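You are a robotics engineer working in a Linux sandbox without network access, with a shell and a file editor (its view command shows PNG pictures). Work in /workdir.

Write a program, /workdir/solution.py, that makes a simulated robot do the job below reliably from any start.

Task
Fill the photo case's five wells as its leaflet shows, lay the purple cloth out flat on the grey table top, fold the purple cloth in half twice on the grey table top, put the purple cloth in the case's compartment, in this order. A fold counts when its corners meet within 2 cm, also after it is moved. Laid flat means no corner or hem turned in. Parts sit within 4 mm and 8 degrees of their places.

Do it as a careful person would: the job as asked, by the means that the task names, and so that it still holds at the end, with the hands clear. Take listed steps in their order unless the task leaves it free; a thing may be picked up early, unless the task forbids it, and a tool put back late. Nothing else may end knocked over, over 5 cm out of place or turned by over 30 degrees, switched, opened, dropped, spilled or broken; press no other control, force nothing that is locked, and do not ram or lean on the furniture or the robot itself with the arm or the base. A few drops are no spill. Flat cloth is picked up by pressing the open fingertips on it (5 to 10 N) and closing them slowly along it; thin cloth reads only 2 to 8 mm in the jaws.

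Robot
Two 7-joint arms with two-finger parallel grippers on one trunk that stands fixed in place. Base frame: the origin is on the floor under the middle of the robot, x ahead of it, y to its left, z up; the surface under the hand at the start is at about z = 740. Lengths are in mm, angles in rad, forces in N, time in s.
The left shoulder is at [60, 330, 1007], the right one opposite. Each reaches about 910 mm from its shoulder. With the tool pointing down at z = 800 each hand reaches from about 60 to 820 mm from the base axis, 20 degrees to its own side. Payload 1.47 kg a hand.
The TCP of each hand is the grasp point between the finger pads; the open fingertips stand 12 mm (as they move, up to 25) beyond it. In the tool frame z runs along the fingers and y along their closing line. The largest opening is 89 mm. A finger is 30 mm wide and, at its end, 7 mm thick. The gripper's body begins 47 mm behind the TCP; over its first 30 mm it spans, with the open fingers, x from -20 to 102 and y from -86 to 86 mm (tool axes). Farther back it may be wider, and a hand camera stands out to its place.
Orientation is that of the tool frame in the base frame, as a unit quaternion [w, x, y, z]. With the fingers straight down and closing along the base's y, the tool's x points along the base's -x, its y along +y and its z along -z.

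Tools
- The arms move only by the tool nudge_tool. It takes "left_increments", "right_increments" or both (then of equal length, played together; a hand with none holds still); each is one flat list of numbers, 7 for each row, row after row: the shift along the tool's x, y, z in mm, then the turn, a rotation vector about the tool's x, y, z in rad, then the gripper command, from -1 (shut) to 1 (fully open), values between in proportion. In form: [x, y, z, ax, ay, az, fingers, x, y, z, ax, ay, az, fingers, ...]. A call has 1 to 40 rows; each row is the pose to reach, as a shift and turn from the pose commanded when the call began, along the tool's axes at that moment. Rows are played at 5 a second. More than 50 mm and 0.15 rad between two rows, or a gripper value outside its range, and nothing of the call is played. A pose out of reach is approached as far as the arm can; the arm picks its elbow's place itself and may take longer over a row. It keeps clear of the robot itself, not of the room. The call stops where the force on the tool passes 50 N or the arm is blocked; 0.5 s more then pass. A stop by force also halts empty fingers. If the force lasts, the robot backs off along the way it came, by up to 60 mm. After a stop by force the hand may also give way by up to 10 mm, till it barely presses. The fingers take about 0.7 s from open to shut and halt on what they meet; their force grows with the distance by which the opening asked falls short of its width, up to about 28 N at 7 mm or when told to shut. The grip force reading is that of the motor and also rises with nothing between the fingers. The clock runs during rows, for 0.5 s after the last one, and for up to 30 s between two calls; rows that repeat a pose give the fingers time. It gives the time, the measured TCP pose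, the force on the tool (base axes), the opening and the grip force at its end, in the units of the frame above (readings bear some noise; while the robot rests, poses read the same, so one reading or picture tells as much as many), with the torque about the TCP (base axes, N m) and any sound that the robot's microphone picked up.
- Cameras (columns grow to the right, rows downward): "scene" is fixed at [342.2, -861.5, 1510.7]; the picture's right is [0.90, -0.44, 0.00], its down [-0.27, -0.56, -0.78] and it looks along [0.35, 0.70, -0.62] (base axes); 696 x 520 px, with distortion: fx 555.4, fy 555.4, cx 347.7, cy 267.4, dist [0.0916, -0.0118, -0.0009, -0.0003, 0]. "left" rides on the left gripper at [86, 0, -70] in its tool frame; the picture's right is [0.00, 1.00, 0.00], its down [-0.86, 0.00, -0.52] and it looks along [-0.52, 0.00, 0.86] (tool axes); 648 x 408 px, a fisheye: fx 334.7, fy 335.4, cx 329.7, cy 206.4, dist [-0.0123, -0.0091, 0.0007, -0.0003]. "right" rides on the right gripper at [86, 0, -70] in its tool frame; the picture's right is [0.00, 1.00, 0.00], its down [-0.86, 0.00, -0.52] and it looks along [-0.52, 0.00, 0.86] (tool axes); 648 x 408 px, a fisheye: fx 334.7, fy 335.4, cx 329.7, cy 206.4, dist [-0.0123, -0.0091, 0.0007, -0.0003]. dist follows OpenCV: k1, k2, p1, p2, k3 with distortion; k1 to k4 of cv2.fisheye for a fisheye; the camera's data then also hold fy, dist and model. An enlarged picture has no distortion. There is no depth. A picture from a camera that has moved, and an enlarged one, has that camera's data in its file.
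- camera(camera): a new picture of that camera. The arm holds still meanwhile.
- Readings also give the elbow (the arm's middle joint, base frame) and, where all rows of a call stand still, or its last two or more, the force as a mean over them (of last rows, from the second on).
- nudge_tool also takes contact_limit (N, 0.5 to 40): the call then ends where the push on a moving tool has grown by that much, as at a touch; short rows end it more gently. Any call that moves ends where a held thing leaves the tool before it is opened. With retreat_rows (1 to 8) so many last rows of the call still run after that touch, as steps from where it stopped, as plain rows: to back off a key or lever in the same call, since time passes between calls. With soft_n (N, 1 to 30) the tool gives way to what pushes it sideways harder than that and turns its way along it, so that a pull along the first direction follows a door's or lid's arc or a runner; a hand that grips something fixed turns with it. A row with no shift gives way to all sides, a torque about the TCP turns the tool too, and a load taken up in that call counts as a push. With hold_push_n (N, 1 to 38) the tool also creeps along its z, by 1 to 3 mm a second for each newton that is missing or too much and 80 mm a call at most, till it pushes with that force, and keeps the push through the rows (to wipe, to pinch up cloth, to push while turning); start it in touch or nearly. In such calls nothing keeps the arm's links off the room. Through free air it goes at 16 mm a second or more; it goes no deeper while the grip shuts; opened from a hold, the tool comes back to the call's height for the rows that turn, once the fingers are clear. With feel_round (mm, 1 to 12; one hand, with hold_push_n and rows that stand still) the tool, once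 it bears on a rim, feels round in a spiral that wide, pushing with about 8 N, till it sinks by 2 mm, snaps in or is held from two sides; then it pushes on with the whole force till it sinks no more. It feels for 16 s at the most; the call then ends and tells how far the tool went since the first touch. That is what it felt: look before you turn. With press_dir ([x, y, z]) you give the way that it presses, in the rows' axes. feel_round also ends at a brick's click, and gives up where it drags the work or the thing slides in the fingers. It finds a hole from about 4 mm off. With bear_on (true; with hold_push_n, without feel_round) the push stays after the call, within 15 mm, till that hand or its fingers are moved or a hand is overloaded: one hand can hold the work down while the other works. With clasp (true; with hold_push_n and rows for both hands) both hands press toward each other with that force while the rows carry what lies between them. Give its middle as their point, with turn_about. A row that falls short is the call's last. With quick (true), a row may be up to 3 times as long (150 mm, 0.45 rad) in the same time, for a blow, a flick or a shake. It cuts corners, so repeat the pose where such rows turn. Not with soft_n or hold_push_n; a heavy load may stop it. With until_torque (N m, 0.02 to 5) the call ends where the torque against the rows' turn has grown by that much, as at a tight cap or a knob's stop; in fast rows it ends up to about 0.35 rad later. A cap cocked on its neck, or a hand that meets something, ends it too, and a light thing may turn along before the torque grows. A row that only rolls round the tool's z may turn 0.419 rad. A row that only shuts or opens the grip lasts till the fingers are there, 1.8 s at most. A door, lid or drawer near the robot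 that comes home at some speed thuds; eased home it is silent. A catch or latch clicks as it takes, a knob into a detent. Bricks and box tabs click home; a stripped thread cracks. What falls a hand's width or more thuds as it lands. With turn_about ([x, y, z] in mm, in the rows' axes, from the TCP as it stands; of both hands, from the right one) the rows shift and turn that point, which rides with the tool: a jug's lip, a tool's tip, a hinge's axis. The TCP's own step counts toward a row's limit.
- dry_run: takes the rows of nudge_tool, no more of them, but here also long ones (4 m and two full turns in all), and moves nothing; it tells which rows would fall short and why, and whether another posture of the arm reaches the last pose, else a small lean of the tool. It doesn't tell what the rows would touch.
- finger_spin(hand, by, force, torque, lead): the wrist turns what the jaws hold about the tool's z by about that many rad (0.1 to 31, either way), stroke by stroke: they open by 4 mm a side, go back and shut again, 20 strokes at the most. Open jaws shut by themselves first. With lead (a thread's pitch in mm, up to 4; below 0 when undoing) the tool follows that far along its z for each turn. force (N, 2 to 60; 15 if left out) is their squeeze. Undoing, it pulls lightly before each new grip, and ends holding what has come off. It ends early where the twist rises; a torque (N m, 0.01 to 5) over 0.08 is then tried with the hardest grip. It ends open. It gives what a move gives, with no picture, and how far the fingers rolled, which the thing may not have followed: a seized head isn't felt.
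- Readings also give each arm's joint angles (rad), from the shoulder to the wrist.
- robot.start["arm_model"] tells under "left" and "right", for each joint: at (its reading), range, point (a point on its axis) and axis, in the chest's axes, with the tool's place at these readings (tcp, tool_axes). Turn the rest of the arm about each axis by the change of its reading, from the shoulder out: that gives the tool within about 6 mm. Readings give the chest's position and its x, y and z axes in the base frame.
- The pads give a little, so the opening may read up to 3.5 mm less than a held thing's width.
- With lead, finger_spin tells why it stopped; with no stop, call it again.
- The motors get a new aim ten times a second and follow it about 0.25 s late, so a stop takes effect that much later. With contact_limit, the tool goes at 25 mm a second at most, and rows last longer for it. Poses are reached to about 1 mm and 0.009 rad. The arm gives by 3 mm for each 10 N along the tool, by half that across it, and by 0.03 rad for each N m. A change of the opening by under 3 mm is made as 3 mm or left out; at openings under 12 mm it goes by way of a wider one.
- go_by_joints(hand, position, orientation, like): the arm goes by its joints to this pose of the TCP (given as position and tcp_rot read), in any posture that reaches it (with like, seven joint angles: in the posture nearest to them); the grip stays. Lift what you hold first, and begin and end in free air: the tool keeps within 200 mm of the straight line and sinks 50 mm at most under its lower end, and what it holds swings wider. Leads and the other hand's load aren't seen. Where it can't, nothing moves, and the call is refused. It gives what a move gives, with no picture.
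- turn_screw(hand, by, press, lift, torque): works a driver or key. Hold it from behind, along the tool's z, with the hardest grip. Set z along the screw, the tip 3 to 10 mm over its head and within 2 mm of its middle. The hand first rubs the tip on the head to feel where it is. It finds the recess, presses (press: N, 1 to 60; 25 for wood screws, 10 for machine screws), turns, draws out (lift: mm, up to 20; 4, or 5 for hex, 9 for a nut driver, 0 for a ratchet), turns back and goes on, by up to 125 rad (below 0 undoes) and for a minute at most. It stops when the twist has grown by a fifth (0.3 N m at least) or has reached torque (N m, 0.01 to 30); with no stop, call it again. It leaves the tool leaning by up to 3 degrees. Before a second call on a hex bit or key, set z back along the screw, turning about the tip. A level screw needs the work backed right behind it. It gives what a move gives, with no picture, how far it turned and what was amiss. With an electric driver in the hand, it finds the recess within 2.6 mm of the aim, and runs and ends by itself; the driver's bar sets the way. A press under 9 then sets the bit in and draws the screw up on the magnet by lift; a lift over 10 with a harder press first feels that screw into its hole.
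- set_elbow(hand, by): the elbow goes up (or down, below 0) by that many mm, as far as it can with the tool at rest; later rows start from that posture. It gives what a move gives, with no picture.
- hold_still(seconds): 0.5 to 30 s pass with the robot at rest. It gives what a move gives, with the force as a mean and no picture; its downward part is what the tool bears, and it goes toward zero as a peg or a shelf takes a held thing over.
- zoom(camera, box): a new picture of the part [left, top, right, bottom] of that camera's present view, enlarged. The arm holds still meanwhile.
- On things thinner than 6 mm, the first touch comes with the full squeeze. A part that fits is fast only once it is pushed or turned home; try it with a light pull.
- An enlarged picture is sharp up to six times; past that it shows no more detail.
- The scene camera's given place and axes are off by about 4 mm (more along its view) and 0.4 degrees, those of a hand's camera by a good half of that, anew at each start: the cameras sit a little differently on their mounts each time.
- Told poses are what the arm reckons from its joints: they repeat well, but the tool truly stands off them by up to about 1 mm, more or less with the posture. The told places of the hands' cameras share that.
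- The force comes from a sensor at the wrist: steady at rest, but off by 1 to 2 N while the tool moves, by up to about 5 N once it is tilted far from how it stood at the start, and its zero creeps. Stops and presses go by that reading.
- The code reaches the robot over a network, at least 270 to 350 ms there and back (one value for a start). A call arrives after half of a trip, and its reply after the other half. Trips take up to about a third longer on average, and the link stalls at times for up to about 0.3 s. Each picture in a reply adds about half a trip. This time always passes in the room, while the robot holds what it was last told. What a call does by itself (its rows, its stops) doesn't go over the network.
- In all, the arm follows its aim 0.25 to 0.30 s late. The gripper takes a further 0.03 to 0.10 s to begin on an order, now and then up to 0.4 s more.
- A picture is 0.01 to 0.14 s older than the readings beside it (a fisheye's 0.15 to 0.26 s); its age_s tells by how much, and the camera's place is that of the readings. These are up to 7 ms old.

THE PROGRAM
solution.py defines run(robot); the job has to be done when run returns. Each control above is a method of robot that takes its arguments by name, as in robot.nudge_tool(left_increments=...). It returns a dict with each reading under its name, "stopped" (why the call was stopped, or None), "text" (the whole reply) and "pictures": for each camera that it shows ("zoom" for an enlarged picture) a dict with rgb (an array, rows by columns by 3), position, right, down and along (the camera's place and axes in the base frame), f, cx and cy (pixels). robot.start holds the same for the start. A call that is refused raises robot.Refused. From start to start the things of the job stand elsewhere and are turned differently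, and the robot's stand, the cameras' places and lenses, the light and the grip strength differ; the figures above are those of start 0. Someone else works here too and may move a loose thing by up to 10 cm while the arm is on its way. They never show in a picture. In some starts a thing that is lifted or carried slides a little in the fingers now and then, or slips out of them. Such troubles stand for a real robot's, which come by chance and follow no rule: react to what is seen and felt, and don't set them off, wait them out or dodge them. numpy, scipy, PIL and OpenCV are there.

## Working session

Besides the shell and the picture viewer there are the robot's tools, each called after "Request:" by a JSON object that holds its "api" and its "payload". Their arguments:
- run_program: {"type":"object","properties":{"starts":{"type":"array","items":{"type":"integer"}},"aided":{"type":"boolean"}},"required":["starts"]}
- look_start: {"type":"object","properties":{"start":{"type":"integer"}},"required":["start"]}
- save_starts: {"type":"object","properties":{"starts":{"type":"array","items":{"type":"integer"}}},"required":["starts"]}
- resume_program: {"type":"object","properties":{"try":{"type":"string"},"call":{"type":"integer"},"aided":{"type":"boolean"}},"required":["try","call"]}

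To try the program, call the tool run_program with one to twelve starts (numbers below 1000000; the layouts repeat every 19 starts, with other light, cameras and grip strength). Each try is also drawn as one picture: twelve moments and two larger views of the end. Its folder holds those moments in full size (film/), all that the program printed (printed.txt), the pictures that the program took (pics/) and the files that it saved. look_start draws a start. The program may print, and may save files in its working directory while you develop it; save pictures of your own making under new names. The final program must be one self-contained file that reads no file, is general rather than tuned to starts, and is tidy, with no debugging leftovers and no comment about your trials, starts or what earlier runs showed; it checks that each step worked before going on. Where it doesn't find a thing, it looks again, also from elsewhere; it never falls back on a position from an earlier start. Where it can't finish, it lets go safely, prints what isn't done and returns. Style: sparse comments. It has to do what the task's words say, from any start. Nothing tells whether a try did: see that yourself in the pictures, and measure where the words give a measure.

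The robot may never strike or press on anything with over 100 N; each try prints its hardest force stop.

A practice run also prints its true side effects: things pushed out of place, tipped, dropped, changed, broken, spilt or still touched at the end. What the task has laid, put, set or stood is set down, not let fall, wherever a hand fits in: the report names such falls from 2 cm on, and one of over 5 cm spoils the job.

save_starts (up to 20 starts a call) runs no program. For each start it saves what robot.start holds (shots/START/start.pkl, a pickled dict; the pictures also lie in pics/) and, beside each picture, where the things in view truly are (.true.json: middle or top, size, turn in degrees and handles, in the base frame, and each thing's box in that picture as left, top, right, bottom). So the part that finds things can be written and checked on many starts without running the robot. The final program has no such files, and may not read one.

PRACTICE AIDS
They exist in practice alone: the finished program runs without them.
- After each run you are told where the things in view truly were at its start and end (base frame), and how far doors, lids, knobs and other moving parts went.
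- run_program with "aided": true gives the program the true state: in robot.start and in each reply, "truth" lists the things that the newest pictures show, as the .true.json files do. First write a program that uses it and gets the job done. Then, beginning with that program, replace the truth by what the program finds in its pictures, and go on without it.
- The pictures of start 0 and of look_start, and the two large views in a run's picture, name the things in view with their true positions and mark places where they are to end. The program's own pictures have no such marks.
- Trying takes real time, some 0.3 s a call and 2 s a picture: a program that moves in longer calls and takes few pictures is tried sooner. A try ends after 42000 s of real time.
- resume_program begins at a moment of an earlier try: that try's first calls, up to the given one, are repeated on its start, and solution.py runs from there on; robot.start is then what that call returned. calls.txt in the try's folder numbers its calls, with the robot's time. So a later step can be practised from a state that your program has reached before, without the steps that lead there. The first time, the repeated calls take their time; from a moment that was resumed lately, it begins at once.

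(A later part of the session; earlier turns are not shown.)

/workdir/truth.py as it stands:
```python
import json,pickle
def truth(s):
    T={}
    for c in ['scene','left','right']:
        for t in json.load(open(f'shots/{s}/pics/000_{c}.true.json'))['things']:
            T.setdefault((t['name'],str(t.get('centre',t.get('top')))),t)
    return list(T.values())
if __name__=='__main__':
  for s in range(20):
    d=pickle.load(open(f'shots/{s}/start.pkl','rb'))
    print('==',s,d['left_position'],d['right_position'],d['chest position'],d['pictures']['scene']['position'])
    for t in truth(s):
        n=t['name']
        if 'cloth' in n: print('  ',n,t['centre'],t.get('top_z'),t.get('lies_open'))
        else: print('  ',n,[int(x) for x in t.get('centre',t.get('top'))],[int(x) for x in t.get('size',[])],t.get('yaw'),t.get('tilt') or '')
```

```bash
cd /workdir; cat > sheet.py <<'E'
import sys,cv2,numpy as np,os
def sheet(files,out,cols=3,w=None):
    ims=[cv2.imread(f) if isinstance(f,str) else f for f in files]
    if w: ims=[cv2.resize(i,(w,int(i.shape[0]*w/i.shape[1])),interpolation=cv2.INTER_AREA) for i in ims]
    H=max(i.shape[0] for i in ims);W=max(i.shape[1] for i in ims)
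    rows=(len(ims)+cols-1)//cols
    S=np.zeros((rows*H,cols*W,3),np.uint8)
    for k,i in enumerate(ims):
        y,x=k//cols*H,k%cols*W
        S[y:y+i.shape[0],x:x+i.shape[1]]=i
        if isinstance(files[k],str): cv2.putText(S,os.path.basename(files[k])[:-4],(x+4,y+16),0,0.5,(0,0,255),1)
    cv2.imwrite(out,S)
if __name__=='__main__':
    sheet(sys.argv[4:],sys.argv[1],int(sys.argv[2]),int(sys.argv[3]) or None)
E
P=runs/002_start0/pics; python3 sheet.py v/a.png 3 0 $P/002_zoom.png $P/004_right.png $P/005_zoom.png $P/007_zoom.png $P/008_zoom.png $P/010_zoom.png;  python3 sheet.py v/b.png 3 0 $P/013_right.png $P/014_zoom.png $P/015_zoom.png $P/017_zoom.png $P/018_zoom.png $P/019_zoom.png
```

```text
(no output)
```

View /workdir/v/a.png

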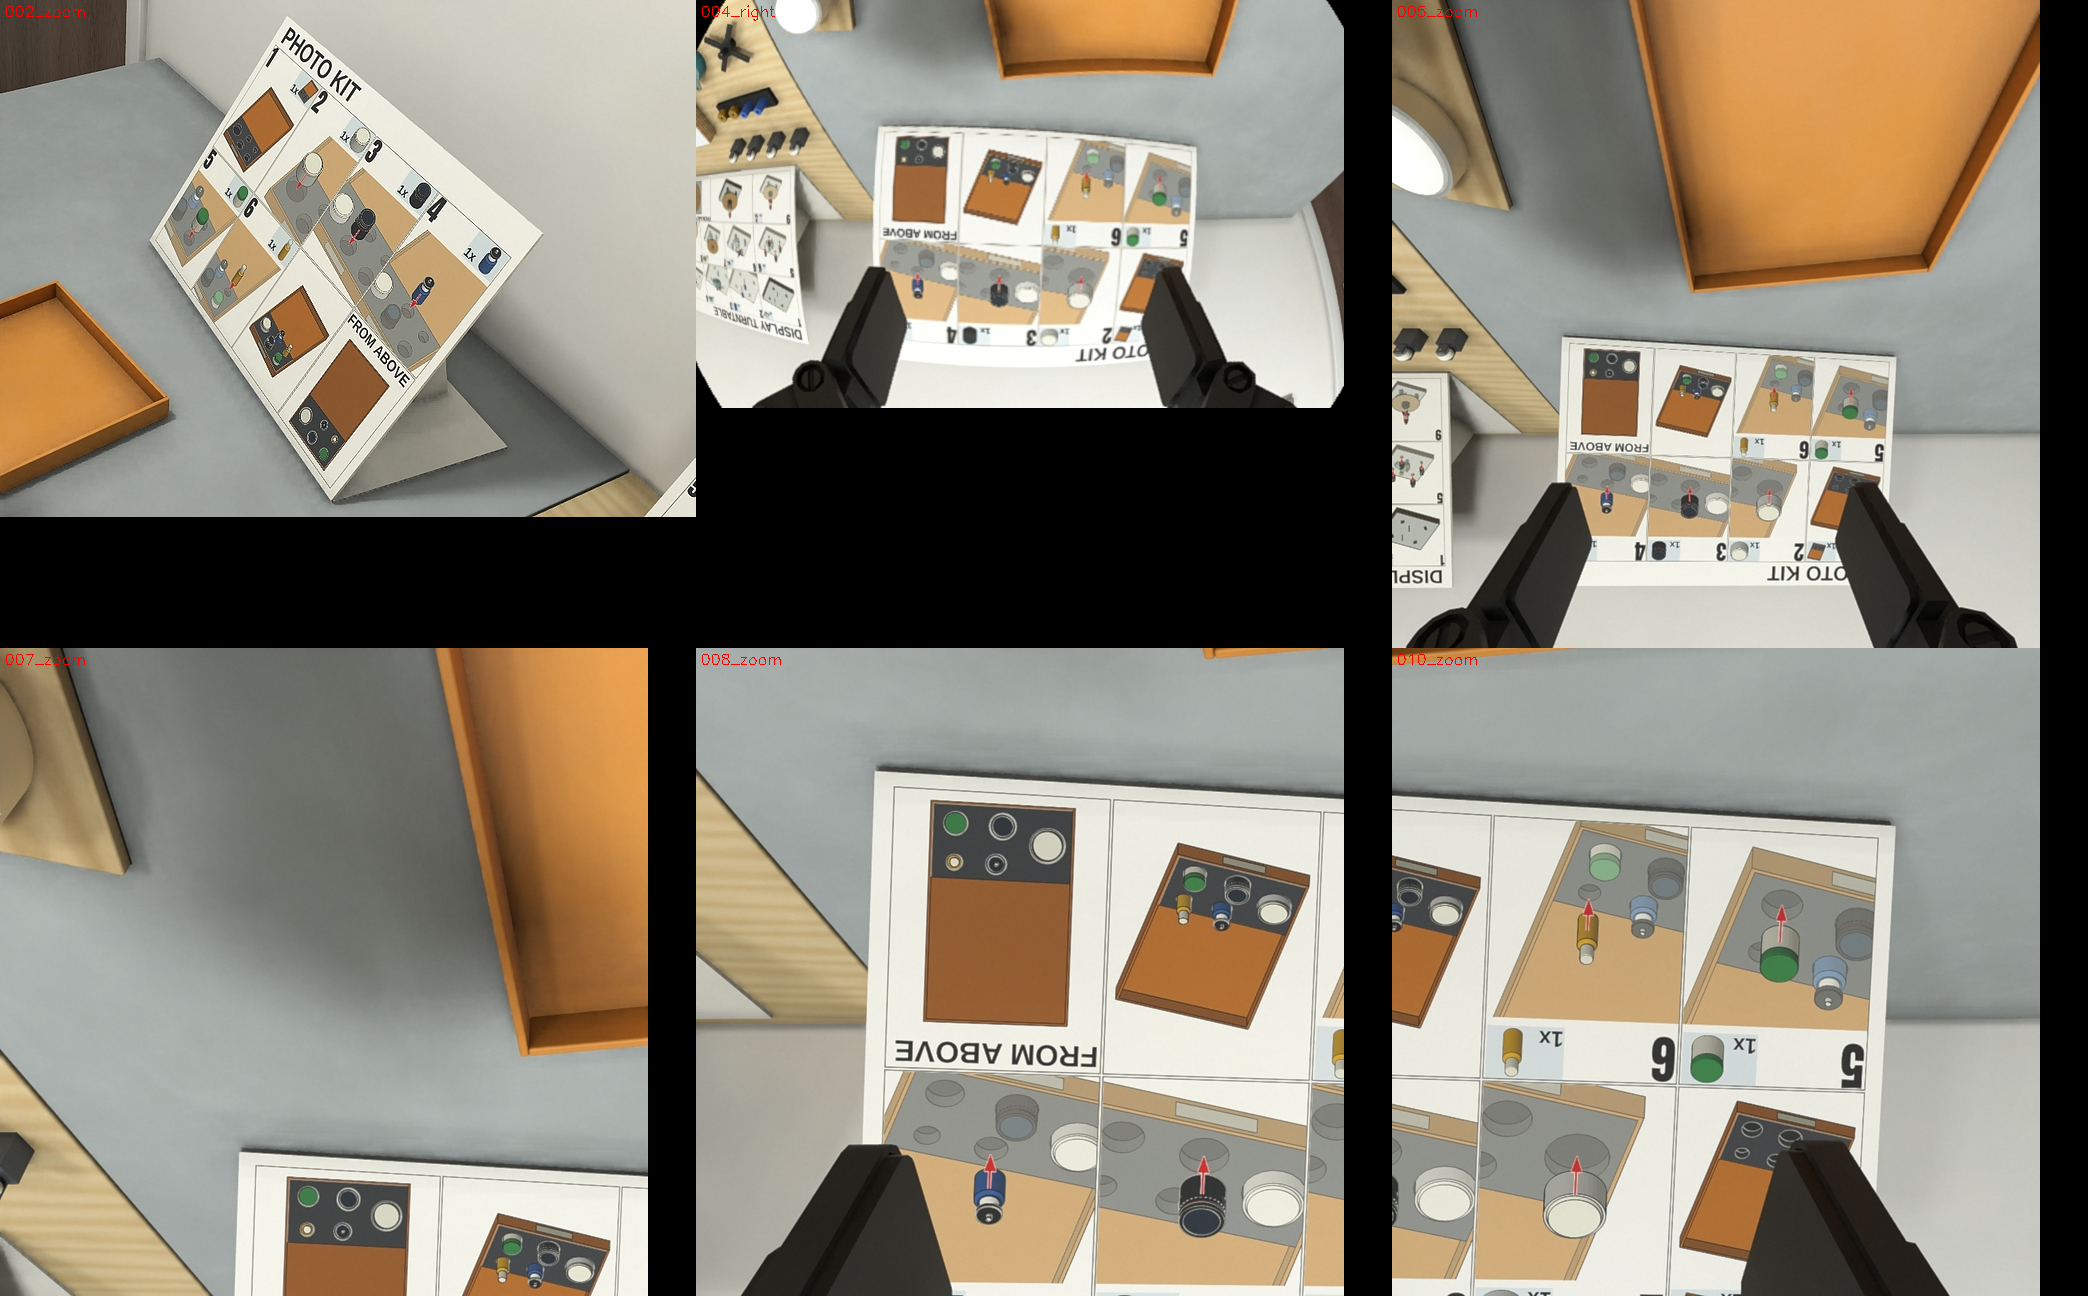

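View /workdir/v/b.png

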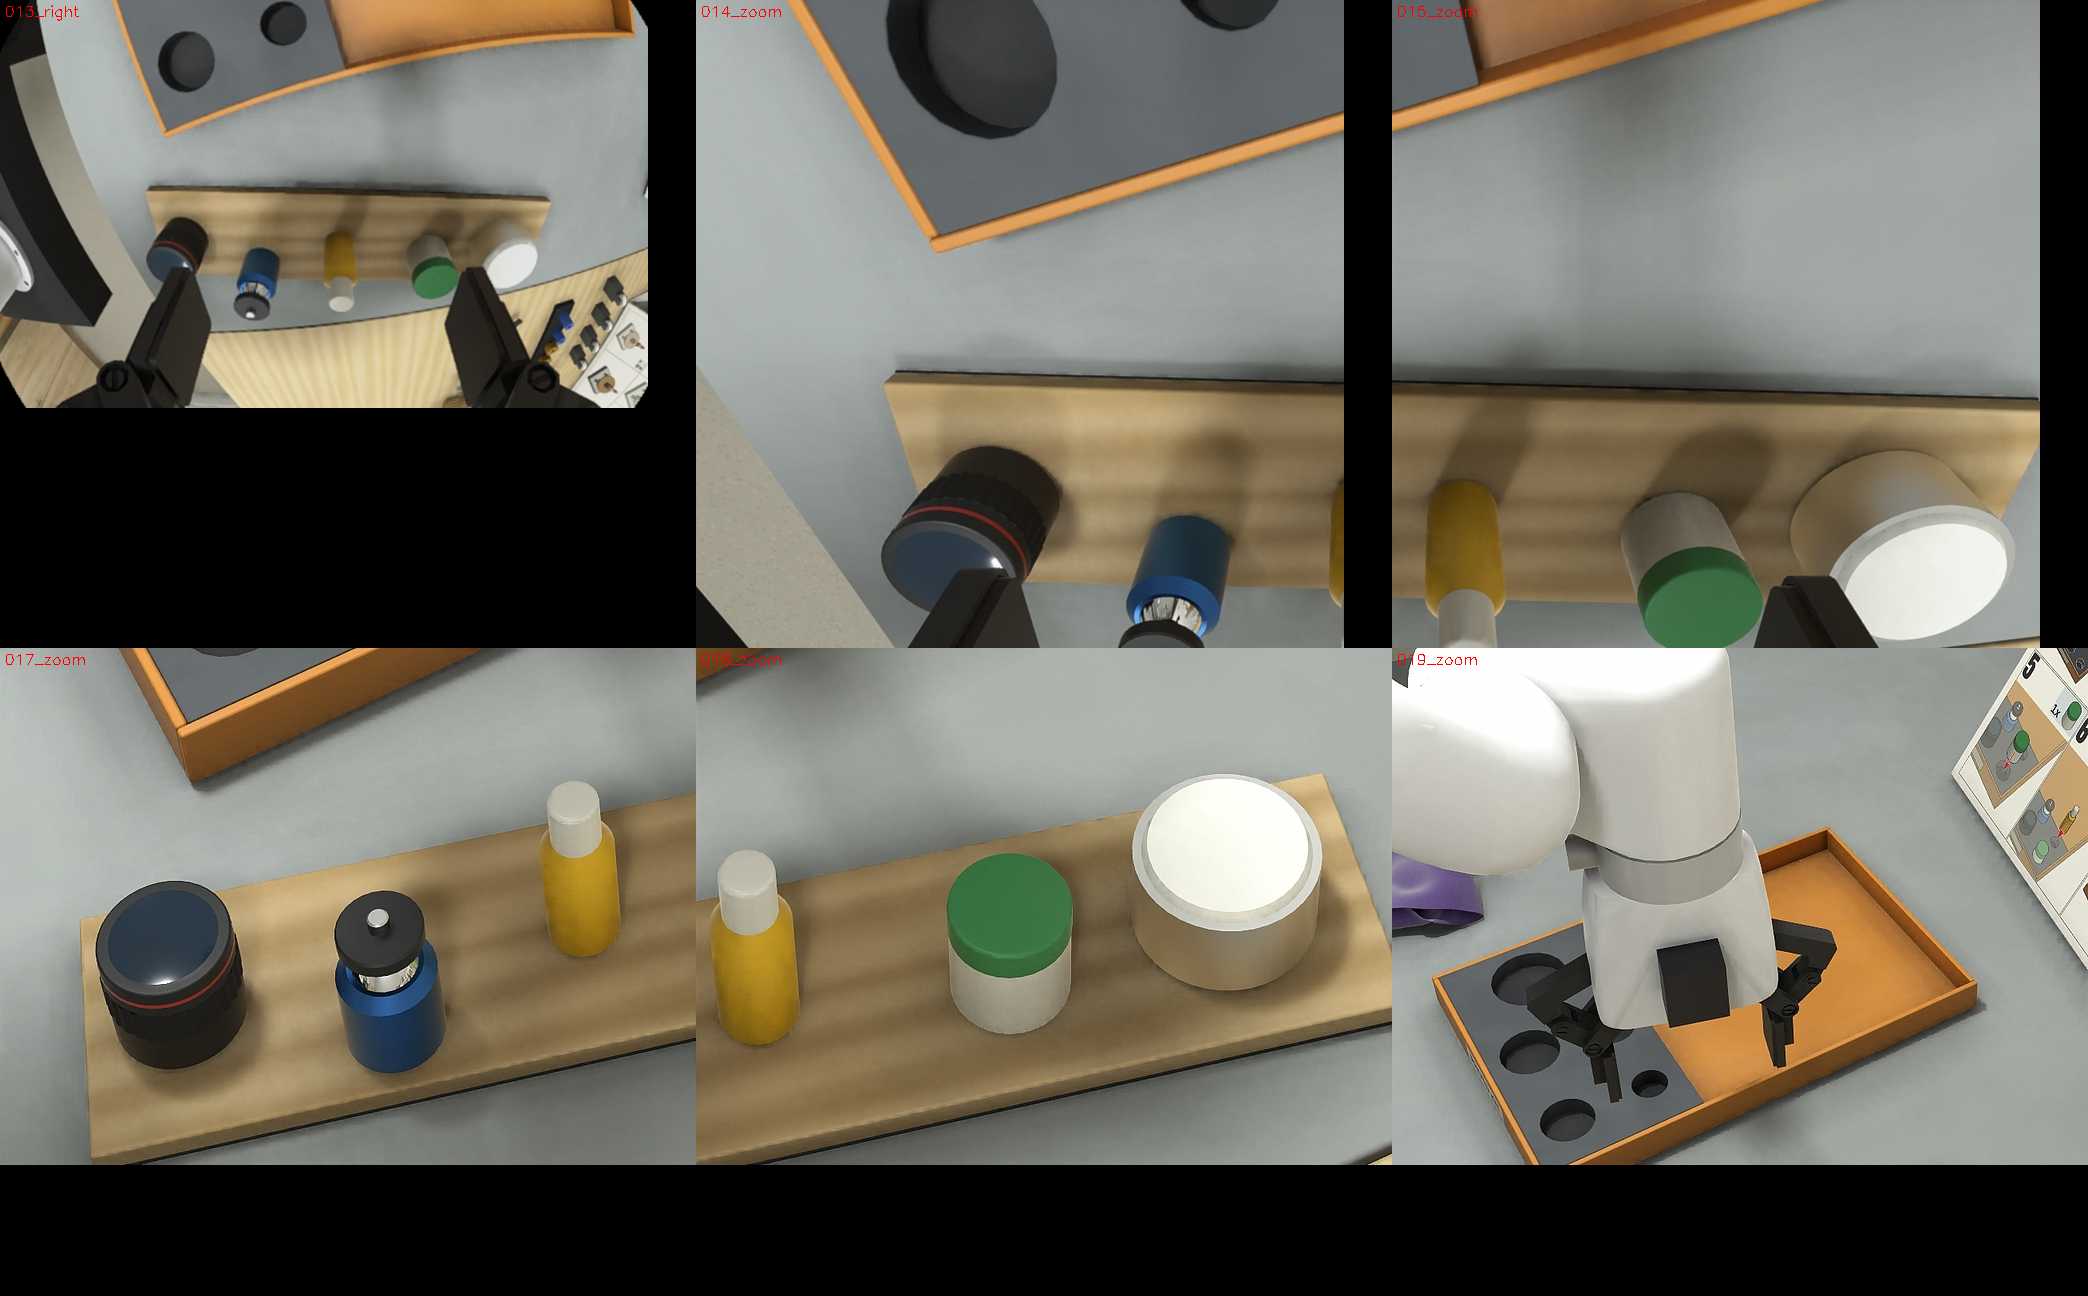

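```bash
cd /workdir; for f in 004_right 005_zoom 008_zoom 014_zoom; do cat runs/002_start0/pics/$f.json; echo; done
mkdir -p src; cat > src/base.py <<'E'
import cv2
import numpy as np
from scipy import ndimage
from scipy.optimize import least_squares, minimize
from scipy.spatial.transform import Rotation, Slerp

TABLE_Z = 740.0
UP = np.array([0.0, 0.0, 1.0])
MAX_OPENING = 89.0
CAMERA_IN_TOOL = np.array([86.0, 0.0, -70.0])
CAMERA_PITCH = 31.1


class GiveUp(Exception):
    """A step cannot be finished."""


# ---------------------------------------------------------------- geometry

def norm(v):
    return float(np.linalg.norm(v))


def unit(v):
    v = np.asarray(v, float)
    return v / max(np.linalg.norm(v), 1e-9)


def at(xy, z):
    return np.array([xy[0], xy[1], z], float)


def heading(degrees):
    a = np.radians(degrees)
    return np.array([np.cos(a), np.sin(a)])


def bearing(v):
    return float(np.degrees(np.arctan2(v[1], v[0])))


def wrap(degrees):
    return (degrees + 180.0) % 360.0 - 180.0


def left_of(v):
    return np.array([-v[1], v[0]])


def turn(axis, degrees):
    return Rotation.from_rotvec(unit(axis) * np.radians(degrees)).as_matrix()


def angle_between(a, b):
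    return float(np.degrees(np.arccos(np.clip(unit(a) @ unit(b), -1, 1))))


def tool_axes(yaw, pitch=0.0, roll=0.0):
    """Fingers down, the camera facing `yaw`; pitch swings the fingertips toward that heading."""
    return turn(UP, yaw) @ np.diag([-1.0, 1.0, -1.0]) @ turn([0, 1, 0], -pitch) @ turn([0, 0, 1], roll)


# ---------------------------------------------------------------- cameras

class View:
    """A picture with its camera model."""

    def __init__(self, picture, tool=None, mount=None):
        self.rgb = np.ascontiguousarray(picture["rgb"], np.uint8)
        self.told_origin = np.array(picture["position"], float)
        axes = np.array([picture["right"], picture["down"], picture["along"]], float).T
        u, _, vt = np.linalg.svd(axes)
        self.told_axes = u @ vt
        self.focal = np.array([picture["f"], picture.get("fy", picture["f"])], float)
        self.centre = np.array([picture["cx"], picture["cy"]], float)
        self.model = picture.get("model")
        self.dist = np.array(picture.get("dist", np.zeros(5)), float)
        self.tool = tool
        self.remount(mount)

    def remount(self, mount):
        self.origin, self.axes = self.told_origin, self.told_axes
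        if mount is not None and self.tool is not None:
            tool_rot = self.tool[1]
            self.origin = self.told_origin + tool_rot @ mount[:3]
            self.axes = Rotation.from_rotvec(tool_rot @ mount[3:]).as_matrix() @ self.told_axes

    def _spread(self, theta):
        k, t2 = self.dist, theta * theta
        return 1 + t2 * (k[0] + t2 * (k[1] + t2 * (k[2] + t2 * k[3])))

    def _distort(self, xy):
        k1, k2, p1, p2, k3 = self.dist
        x, y = xy[..., 0], xy[..., 1]
        r2 = np.minimum(x * x + y * y, 1.5)
        gain = 1 + r2 * (k1 + r2 * (k2 + r2 * k3))
        return np.stack([x * gain + 2 * p1 * x * y + p2 * (r2 + 2 * x * x),
                         y * gain + p1 * (r2 + 2 * y * y) + 2 * p2 * x * y], -1)

    def project(self, points):
        local = (np.asarray(points, float) - self.origin) @ self.axes
        if self.model == "fisheye":
            radius = np.maximum(np.hypot(local[..., 0], local[..., 1]), 1e-9)
            theta = np.minimum(np.arctan2(radius, local[..., 2]), 1.6)
            xy = local[..., :2] * (theta * self._spread(theta) / radius)[..., None]
        else:
            xy = local[..., :2] / np.maximum(local[..., 2:], 1e-3)
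            if self.model is not None:
                xy = self._distort(xy)
        return xy * self.focal + self.centre

    def rays(self, pixels):
        seen = (np.asarray(pixels, float) - self.centre) / self.focal
        if self.model == "fisheye":
            radius = np.maximum(np.linalg.norm(seen, axis=-1, keepdims=True), 1e-9)
            theta = radius
            for _ in range(8):
                theta = radius / self._spread(theta)
            local = np.concatenate([seen / radius * np.sin(theta), np.cos(theta)], -1)
        else:
            xy = seen
            if self.model is not None:
                for _ in range(8):
                    xy = xy + seen - self._distort(xy)
            local = np.concatenate([xy, np.ones_like(xy[..., :1])], -1)
        world = local @ self.axes.T
        return world / np.linalg.norm(world, axis=-1, keepdims=True)

    def on_plane(self, pixels, z):
        ray = self.rays(pixels)
        return self.origin + ray * (z - self.origin[2]) / np.minimum(ray[..., 2:], -1e-3)
E
cat > dev.py <<'E'
"""helpers for experiments"""
import sys,time,pickle
exec(open('/workdir/src/base.py').read())
def q2R(q): return Rotation.from_quat([q[1],q[2],q[3],q[0]]).as_matrix()
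class X:
    def __init__(s,robot):
        s.r=robot; s.st=robot.start; s.g={h:min(1,s.st[h+'_width']/88.8*2-1) for h in ('left','right')}; s.t0=time.time(); s.n=0
        for h in s.g:
            if s.st[h+'_width']<12: s.g[h]=-1
    def p(s,h): return np.array(s.st[h+'_position'])
    def R(s,h): return q2R(s.st[h+'_tcp_rot'])
    def go(s,step=40,hold=0,rot=0.14,**kw):
        hands={h:kw.pop(h) for h in ('left','right') if h in kw}
        n=1;D={}
        for h,(p,R,w) in hands.items():
            p0,R0=s.p(h),s.R(h)
            d=np.zeros(3) if p is None else R0.T@(np.array(p,float)-p0); r=np.zeros(3) if R is None else Rotation.from_matrix(R0.T@R).as_rotvec()
            n=max(n,int(max(norm(d)/step,norm(r)/rot))+1)
            g0=s.g[h]
            if w is not None: s.g[h]=float(np.clip(w/89*2-1,-1,1))
            D[h]=(d,r,g0,s.g[h])
        n=min(max(n,kw.pop('n',1)),40-hold)
        for h,(d,r,g0,g1) in D.items():
            rows=[]
            for i in list(range(1,n+1))+[n]*hold: rows+=list(d*i/n)+list(r*i/n)+[g0+(g1-g0)*i/n]
            kw[h+'_increments']=[float(np.round(x,5)) for x in rows]
        t=time.time()
        s.st=s.r.nudge_tool(**kw); s.n+=1
        print(f"[{s.n}] t={s.st['t']} real={time.time()-t:.1f}",*[f"{h} {s.st[h+'_position']} F{s.st[h+'_ft_force']} w{s.st[h+'_width']} gf{s.st[h+'_grasp_force']} q{np.round(s.st[h+'_joint angles'],2).tolist()}" for h in hands],s.st['stopped'] or '')
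        extra=[l for l in s.st['text'].split('\n') if not l.startswith(('left_','right_','t:','chest','left joints','right joints'))]
        if extra: print('    ',extra)
        return s.st
    def cloth(s,r=None):
        for t in (r or s.st).get('truth',[]):
            if t['name']=='purple cloth': return t
    def cam(s,c):
        r=s.r.camera(camera=c); s.n+=1; s.last=r
        t=s.cloth(r)
        if t: print('   cloth',t.get('own_corners'),t.get('lies_open'),t.get('top_z'),{k:v for k,v in t.items() if k not in('name','centre','corners','top_z','own_corners','lies_open')})
        return View(r['pictures'][c])
    def zoom(s,c,box):
        r=s.r.zoom(camera=c,box=[float(b) for b in box]); s.n+=1; return View(r['pictures']['zoom'])
def cam_pose(cam_at,yaw,pitch):
    R=tool_axes(yaw,pitch); return np.array(cam_at,float)-R@CAMERA_IN_TOOL,R
E
cat > solution.py <<'E'
exec(open('/workdir/dev.py').read())
def run(robot):
    x=X(robot)
    p,R=cam_pose([400,140,1080],-90,-25)
    x.go(left=(p,R,89),right=([450,-330,1050],tool_axes(-20),None),hold=1)
    v=x.cam('left'); c=v.project([423,136,750])
    x.zoom('left',[c[0]-130,c[1]-130,c[0]+130,c[1]+130])
    c=v.project([456,253,741])
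    x.zoom('left',[c[0]-45,c[1]-45,c[0]+45,c[1]+45])
    x.go(left=([456,238,800],tool_axes(-90),45),hold=1)
    x.cam('left')
    x.go(left=([456,238,745],None,None),contact_limit=5,step=4)
    x.go(left=(None,None,0),n=10,hold=2,hold_push_n=7)
    x.go(left=([456,238,850],tool_axes(-90),None),step=20)
    x.cam('left')
    x.go(left=([480,200,1250],tool_axes(-90),None),step=30,hold=5)
    x.cam('scene')
    print(robot.dry_run(right_increments=[0,0,0,0,0,4.4,1])['text'])
    print(robot.dry_run(right_increments=[0,0,0,0,0,-1.9,1]))
    p,R=cam_pose([480,-280,1050],90,59)
    try:
        q=Rotation.from_matrix(R).as_quat()
        x.st=robot.go_by_joints(hand='right',position=p.tolist(),orientation=[q[3],q[0],q[1],q[2]]); print(x.st['text'])
    except robot.Refused as e: print(e)
    x.cam('right')
    x.zoom('right',[130,0,530,400])
    x.cam('scene')
E
```

```text
{"position": [530.7, -199.8, 1018.7], "right": [0.0006, 1.0, 0.0033], "down": [0.4826, -0.0032, 0.8758], "along": [0.8758, 0.0011, -0.4826], "f": 334.7, "cx": 329.7, "cy": 206.4, "fy": 335.4, "dist": [-0.0123, -0.0091, 0.0007, -0.0003], "model": "fisheye", "age_s": 0.189}
{"position": [530.7, -199.5, 1018.8], "right": [0.0004, 1.0, 0.0035], "down": [0.4825, -0.0032, 0.8758], "along": [0.8758, 0.0013, -0.4825], "f": 318.3, "cx": 323.1, "cy": 419.7, "age_s": 0.177}
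{"position": [530.7, -199.5, 1018.8], "right": [0.0004, 1.0, 0.0034], "down": [0.4826, -0.0031, 0.8758], "along": [0.8758, 0.0013, -0.4826], "f": 818.0, "cx": 572.2, "cy": 335.5, "age_s": 0.173}
{"position": [515.7, -213.7, 950.5], "right": [0.9848, -0.1739, -0.001], "down": [-0.1482, -0.8426, 0.5179], "along": [-0.0909, -0.5099, -0.8554], "f": 744.6, "cx": 647.2, "cy": 421.3, "age_s": 0.2}
```

Request:
{"api": "run_program", "payload": {"starts": [0], "aided": true}}

```text
start 0: the program ran to its end; ended at 23 s after 18 calls; force stops 0; side effects: none; picture: runs/003_start0/film.png
truly, at the start (base frame, mm): orange photo case middle [561.0, -133.0, 753.0], turned -84.0 degrees; puck light middle [625.0, -392.0, 765.0], turned -102.0 degrees; macro lens middle [380.0, -341.0, 768.0], turned -102.0 degrees; ball head middle [435.0, -373.0, 777.0], turned 132.0 degrees; putty pot middle [562.0, -387.0, 767.0], turned -48.0 degrees; lens spray middle [497.0, -365.0, 780.0], turned -102.0 degrees; purple cloth middle [423.0, 136.0, 759.0], its own corners [[456.0, 253.0, 741.0], [487.0, 131.0, 741.0], [344.0, 104.0, 741.0], [334.0, 107.0, 741.0]], 25% lying open; grey table top top [699.0, -10.0, 740.0], turned 90.0 degrees; case's compartment top [617.0, -127.0, 745.0], turned -84.0 degrees; narrow plywood board middle [510.0, -368.0, 744.0], turned -102.0 degrees; cross coupler middle [645.0, -535.0, 753.0], turned -45.0 degrees; nylon spacer middle [740.0, -530.0, 758.0], turned -90.0 degrees; nylon spacer middle [740.0, -560.0, 758.0], turned -90.0 degrees
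truly, at the end (base frame, mm): orange photo case middle [561.0, -133.0, 753.0], turned -84.0 degrees; puck light middle [625.0, -392.0, 765.0], turned -102.0 degrees; macro lens middle [380.0, -341.0, 768.0], turned -102.0 degrees; ball head middle [435.0, -373.0, 777.0], turned 132.0 degrees; putty pot middle [562.0, -387.0, 767.0], turned -48.0 degrees; lens spray middle [497.0, -365.0, 780.0], turned -102.0 degrees; purple cloth middle [423.0, 136.0, 759.0], its own corners [[456.0, 253.0, 741.0], [487.0, 131.0, 741.0], [344.0, 104.0, 741.0], [334.0, 107.0, 741.0]], 25% lying open; grey table top top [699.0, -10.0, 740.0], turned 90.0 degrees; case's compartment top [617.0, -127.0, 745.0], turned -84.0 degrees; narrow plywood board middle [510.0, -368.0, 744.0], turned -102.0 degrees
84.0, 'tilt': 0, 'foot_top_z': [740.0, 766.0]}, {'name': 'puck light', 'centre': [625.0, -392.0, 765.0], 'size': [52.0, 52.0, 33.0], 'yaw': -102.0, 'tilt': 0, 'foot_top_z': [749.0, 782.0]}, {'name': 'macro lens', 'centre': [380.0, -341.0, 768.0], 'size': [38.0, 38.0, 38.0], 'yaw': -102.0, 'tilt': 0, 'foot_top_z': [749.0, 787.0]}, {'name': 'ball head', 'centre': [435.0, -373.0, 777.0], 'size': [29.0, 29.0, 56.0], 'yaw': 132.0, 'tilt': 0, 'foot_top_z': [749.0, 805.0]}, {'name': 'putty pot', 'centre': [562.0, -387.0, 767.0], 'size': [34.0, 34.0, 36.0], 'yaw': -48.0, 'tilt': 0, 'foot_top_z': [749.0, 785.0]}, {'name': 'lens spray', 'centre': [497.0, -365.0, 780.0], 'size': [22.0, 22.0, 62.0], 'yaw': -102.0, 'tilt': 0, 'foot_top_z': [749.0, 811.0]}, {'name': 'purple cloth', 'centre': [423.0, 136.0, 759.0], 'corners': [[307.0, 122.0, 741.0], [407.0, 27.0, 750.0], [515.0, 192.0, 741.0], [469.0, 263.0, 741.0]], 'top_z': 803.0, 'own_corners': [[456.0, 253.0, 741.0], [487.0, 131.0, 741.0], [344.0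, 104.0, 741.0], [334.0, 107.0, 741.0]], 'lies_open': 0.25}, {'name': 'grey table top', 'top': [699.0, -10.0, 740.0], 'size': [910.0, 787.0], 'yaw': 90.0}, {'name': "case's compartment", 'top': [617.0, -127.0, 745.0], 'size': [208.0, 216.0], 'yaw': -84.0}, {'name': 'narrow plywood board', 'centre': [510.0, -368.0, 744.0], 'size': [80.0, 320.0, 9.0], 'yaw': -102.0, 'tilt': 0, 'foot_top_z': [740.0, 749.0]}, {'name': 'cross coupler', 'centre': [645.0, -535.0, 753.0], 'size': [77.0, 77.0, 26.0], 'yaw': -45.0, 'tilt': 0, 'foot_top_z': [740.0, 765.0]}], 'pictures': {}}
t: 20.6
left_position: [411.5, 125.0, 939.6]
left_tcp_rot: [-0.123, 0.696, 0.697, 0.12]
left_ft_force: [-0.1, -0.2, -0.1]
left_moment: [0.04, -0.01, 0.0]
left_width: 0.0
left_grasp_force: 23.0
left_joint angles: [2.906, -1.859, -0.834, 1.97, -1.545, 2.697, -3.061]
left_elbow: [352.0, 359.9, 956.9]
right_position: [480.2, -175.8, 1087.3]
right_tcp_rot: [0.349, -0.615, 0.615, 0.349]
right_ft_force: [0.1, 0.3, 0.3]
right_moment: [-0.08, 0.0, 0.03]
right_width: 88.8
right_grasp_force: 0.0
right_joint angles: [-0.031, -0.152, -0.082, 2.131, 1.021, 1.45, 1.166]
right_elbow: [66.9, -334.8, 1305.0]
chest position: [-0.0, 0.1, 1007.1]
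chest axes: [[1.0, 0.0, 0.0], [0.0, 1.0, 0.0], [0.0, 0.0, 1.0]]
   cloth [[456.0, 253.0, 741.0], [487.0, 131.0, 741.0], [344.0, 104.0, 741.0], [334.0, 107.0, 741.0]] 0.25 803.0 {}
   cloth [[456.0, 253.0, 741.0], [487.0, 131.0, 741.0], [344.0, 104.0, 741.0], [334.0, 107.0, 741.0]] 0.25 803.0 {}
```

```bash
cd /workdir; cut -c1-400 runs/003_start0/printed.txt | head -30; P=runs/003_start0/pics; ls $P/*.png; python3 sheet.py v/a.png 3 0 $(ls $P/*.png | tail -n +4 | head -6)
```

```text
[1] t=3.5 real=4.6 left [399.9, 91.2, 980.2] F[0.2, -0.2, -0.2] w88.8 gf0.0 q[2.88, -1.44, -1.08, 1.8, -1.27, 2.45, -3.06] right [450.1, -330.0, 1049.8] F[0.2, -0.2, -0.4] w88.8 gf0.0 q[1.13, -0.55, -0.89, 2.09, -0.42, 1.43, -2.41] 
   cloth [[456.0, 253.0, 741.0], [487.0, 131.0, 741.0], [344.0, 104.0, 741.0], [334.0, 107.0, 741.0]] 0.25 803.0 {}
[5] t=6.8 real=2.5 left [411.3, 122.6, 942.0] F[-0.2, 0.0, 0.0] w74.1 gf0.0 q[2.9, -1.84, -0.85, 1.96, -1.53, 2.68, -3.06] 
     ['left hand out of reach, approached as far as the arm can: row 2 (row 2: joint 7 at its end (1 is at the shoulder); short by 29.0 mm and 0.052 rad)']
   cloth [[456.0, 253.0, 741.0], [487.0, 131.0, 741.0], [344.0, 104.0, 741.0], [334.0, 107.0, 741.0]] 0.25 803.0 {}
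[7] t=9.1 real=3.1 left [411.7, 123.2, 940.8] F[-0.1, 0.1, -0.1] w44.7 gf0.1 q[2.92, -1.86, -0.83, 1.96, -1.55, 2.7, -3.06] 
     ['left hand out of reach, approached as far as the arm can: row 1 (row 1: joint 7 at its end (1 is at the shoulder); short by 4.0 mm and 0.0 rad)']
[8] t=10.2 real=1.7 left [411.6, 123.2, 940.0] F[0.1, -0.2, 0.2] w39.9 gf0.2 q[2.93, -1.88, -0.82, 1.96, -1.56, 2.72, -3.06] 
     ["left hand out of reach, approached as far as the arm can: row 1 (row 1: the arm would meet the robot's body; short by 0.0 mm and 0.0 rad)"]
[9] t=11.9 real=2.6 left [411.5, 125.1, 938.6] F[0.0, -0.2, 0.0] w0.0 gf22.3 q[2.91, -1.86, -0.84, 1.97, -1.55, 2.7, -3.06] 
     ['left hand out of reach, approached as far as the arm can: row 1 (row 1: joint 7 at its end (1 is at the shoulder); short by 17.0 mm and 0.035 rad)']
   cloth [[456.0, 253.0, 741.0], [487.0, 131.0, 741.0], [344.0, 104.0, 741.0], [334.0, 107.0, 741.0]] 0.25 803.0 {}
[11] t=13.7 real=2.1 left [411.5, 125.1, 939.7] F[0.1, -0.1, -0.1] w0.0 gf22.3 q[2.91, -1.86, -0.83, 1.97, -1.54, 2.7, -3.06] 
     ["left hand out of reach, approached as far as the arm can: row 1 (row 1: the arm would meet the robot's body; short by 29.0 mm and 0.035 rad)"]
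   cloth [[456.0, 253.0, 741.0], [487.0, 131.0, 741.0], [344.0, 104.0, 741.0], [334.0, 107.0, 741.0]] 0.25 803.0 {}
every row is in reach
{'stopped': None, 'text': "right hand would fall short: row 1 (row 1: the arm would meet the robot's body; short by 0.0 mm and 0.419 rad; another posture of the arm reaches the last pose)", 'right hand would fall short': "row 1 (row 1: the arm would meet the robot's body; short by 0.0 mm and 0.419 rad; another posture of the arm reaches the last pose)", 'truth': [{'name': 'orange photo case', 'cen
t: 20.6
left_position: [411.5, 125.0, 939.6]
left_tcp_rot: [-0.123, 0.696, 0.697, 0.12]
left_ft_force: [-0.1, -0.2, -0.1]
left_moment: [0.04, -0.01, 0.0]
left_width: 0.0
left_grasp_force: 23.0
left_joint angles: [2.906, -1.859, -0.834, 1.97, -1.545, 2.697, -3.061]
left_elbow: [352.0, 359.9, 956.9]
right_position: [480.2, -175.8, 1087.3]
right_tcp_rot: [0.349, -0.615, 0.615, 0.349]
right_ft_force: [0.1, 0.3, 0.3]
right_moment: [-0.08, 0.0, 0.03]
runs/003_start0/pics/000_left.png
runs/003_start0/pics/000_right.png
runs/003_start0/pics/000_scene.png
runs/003_start0/pics/002_left.png
runs/003_start0/pics/003_zoom.png
runs/003_start0/pics/004_zoom.png
runs/003_start0/pics/007_left.png
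runs/003_start0/pics/012_left.png
runs/003_start0/pics/014_scene.png
runs/003_start0/pics/019_right.png
runs/003_start0/pics/020_zoom.png
runs/003_start0/pics/021_scene.png
```

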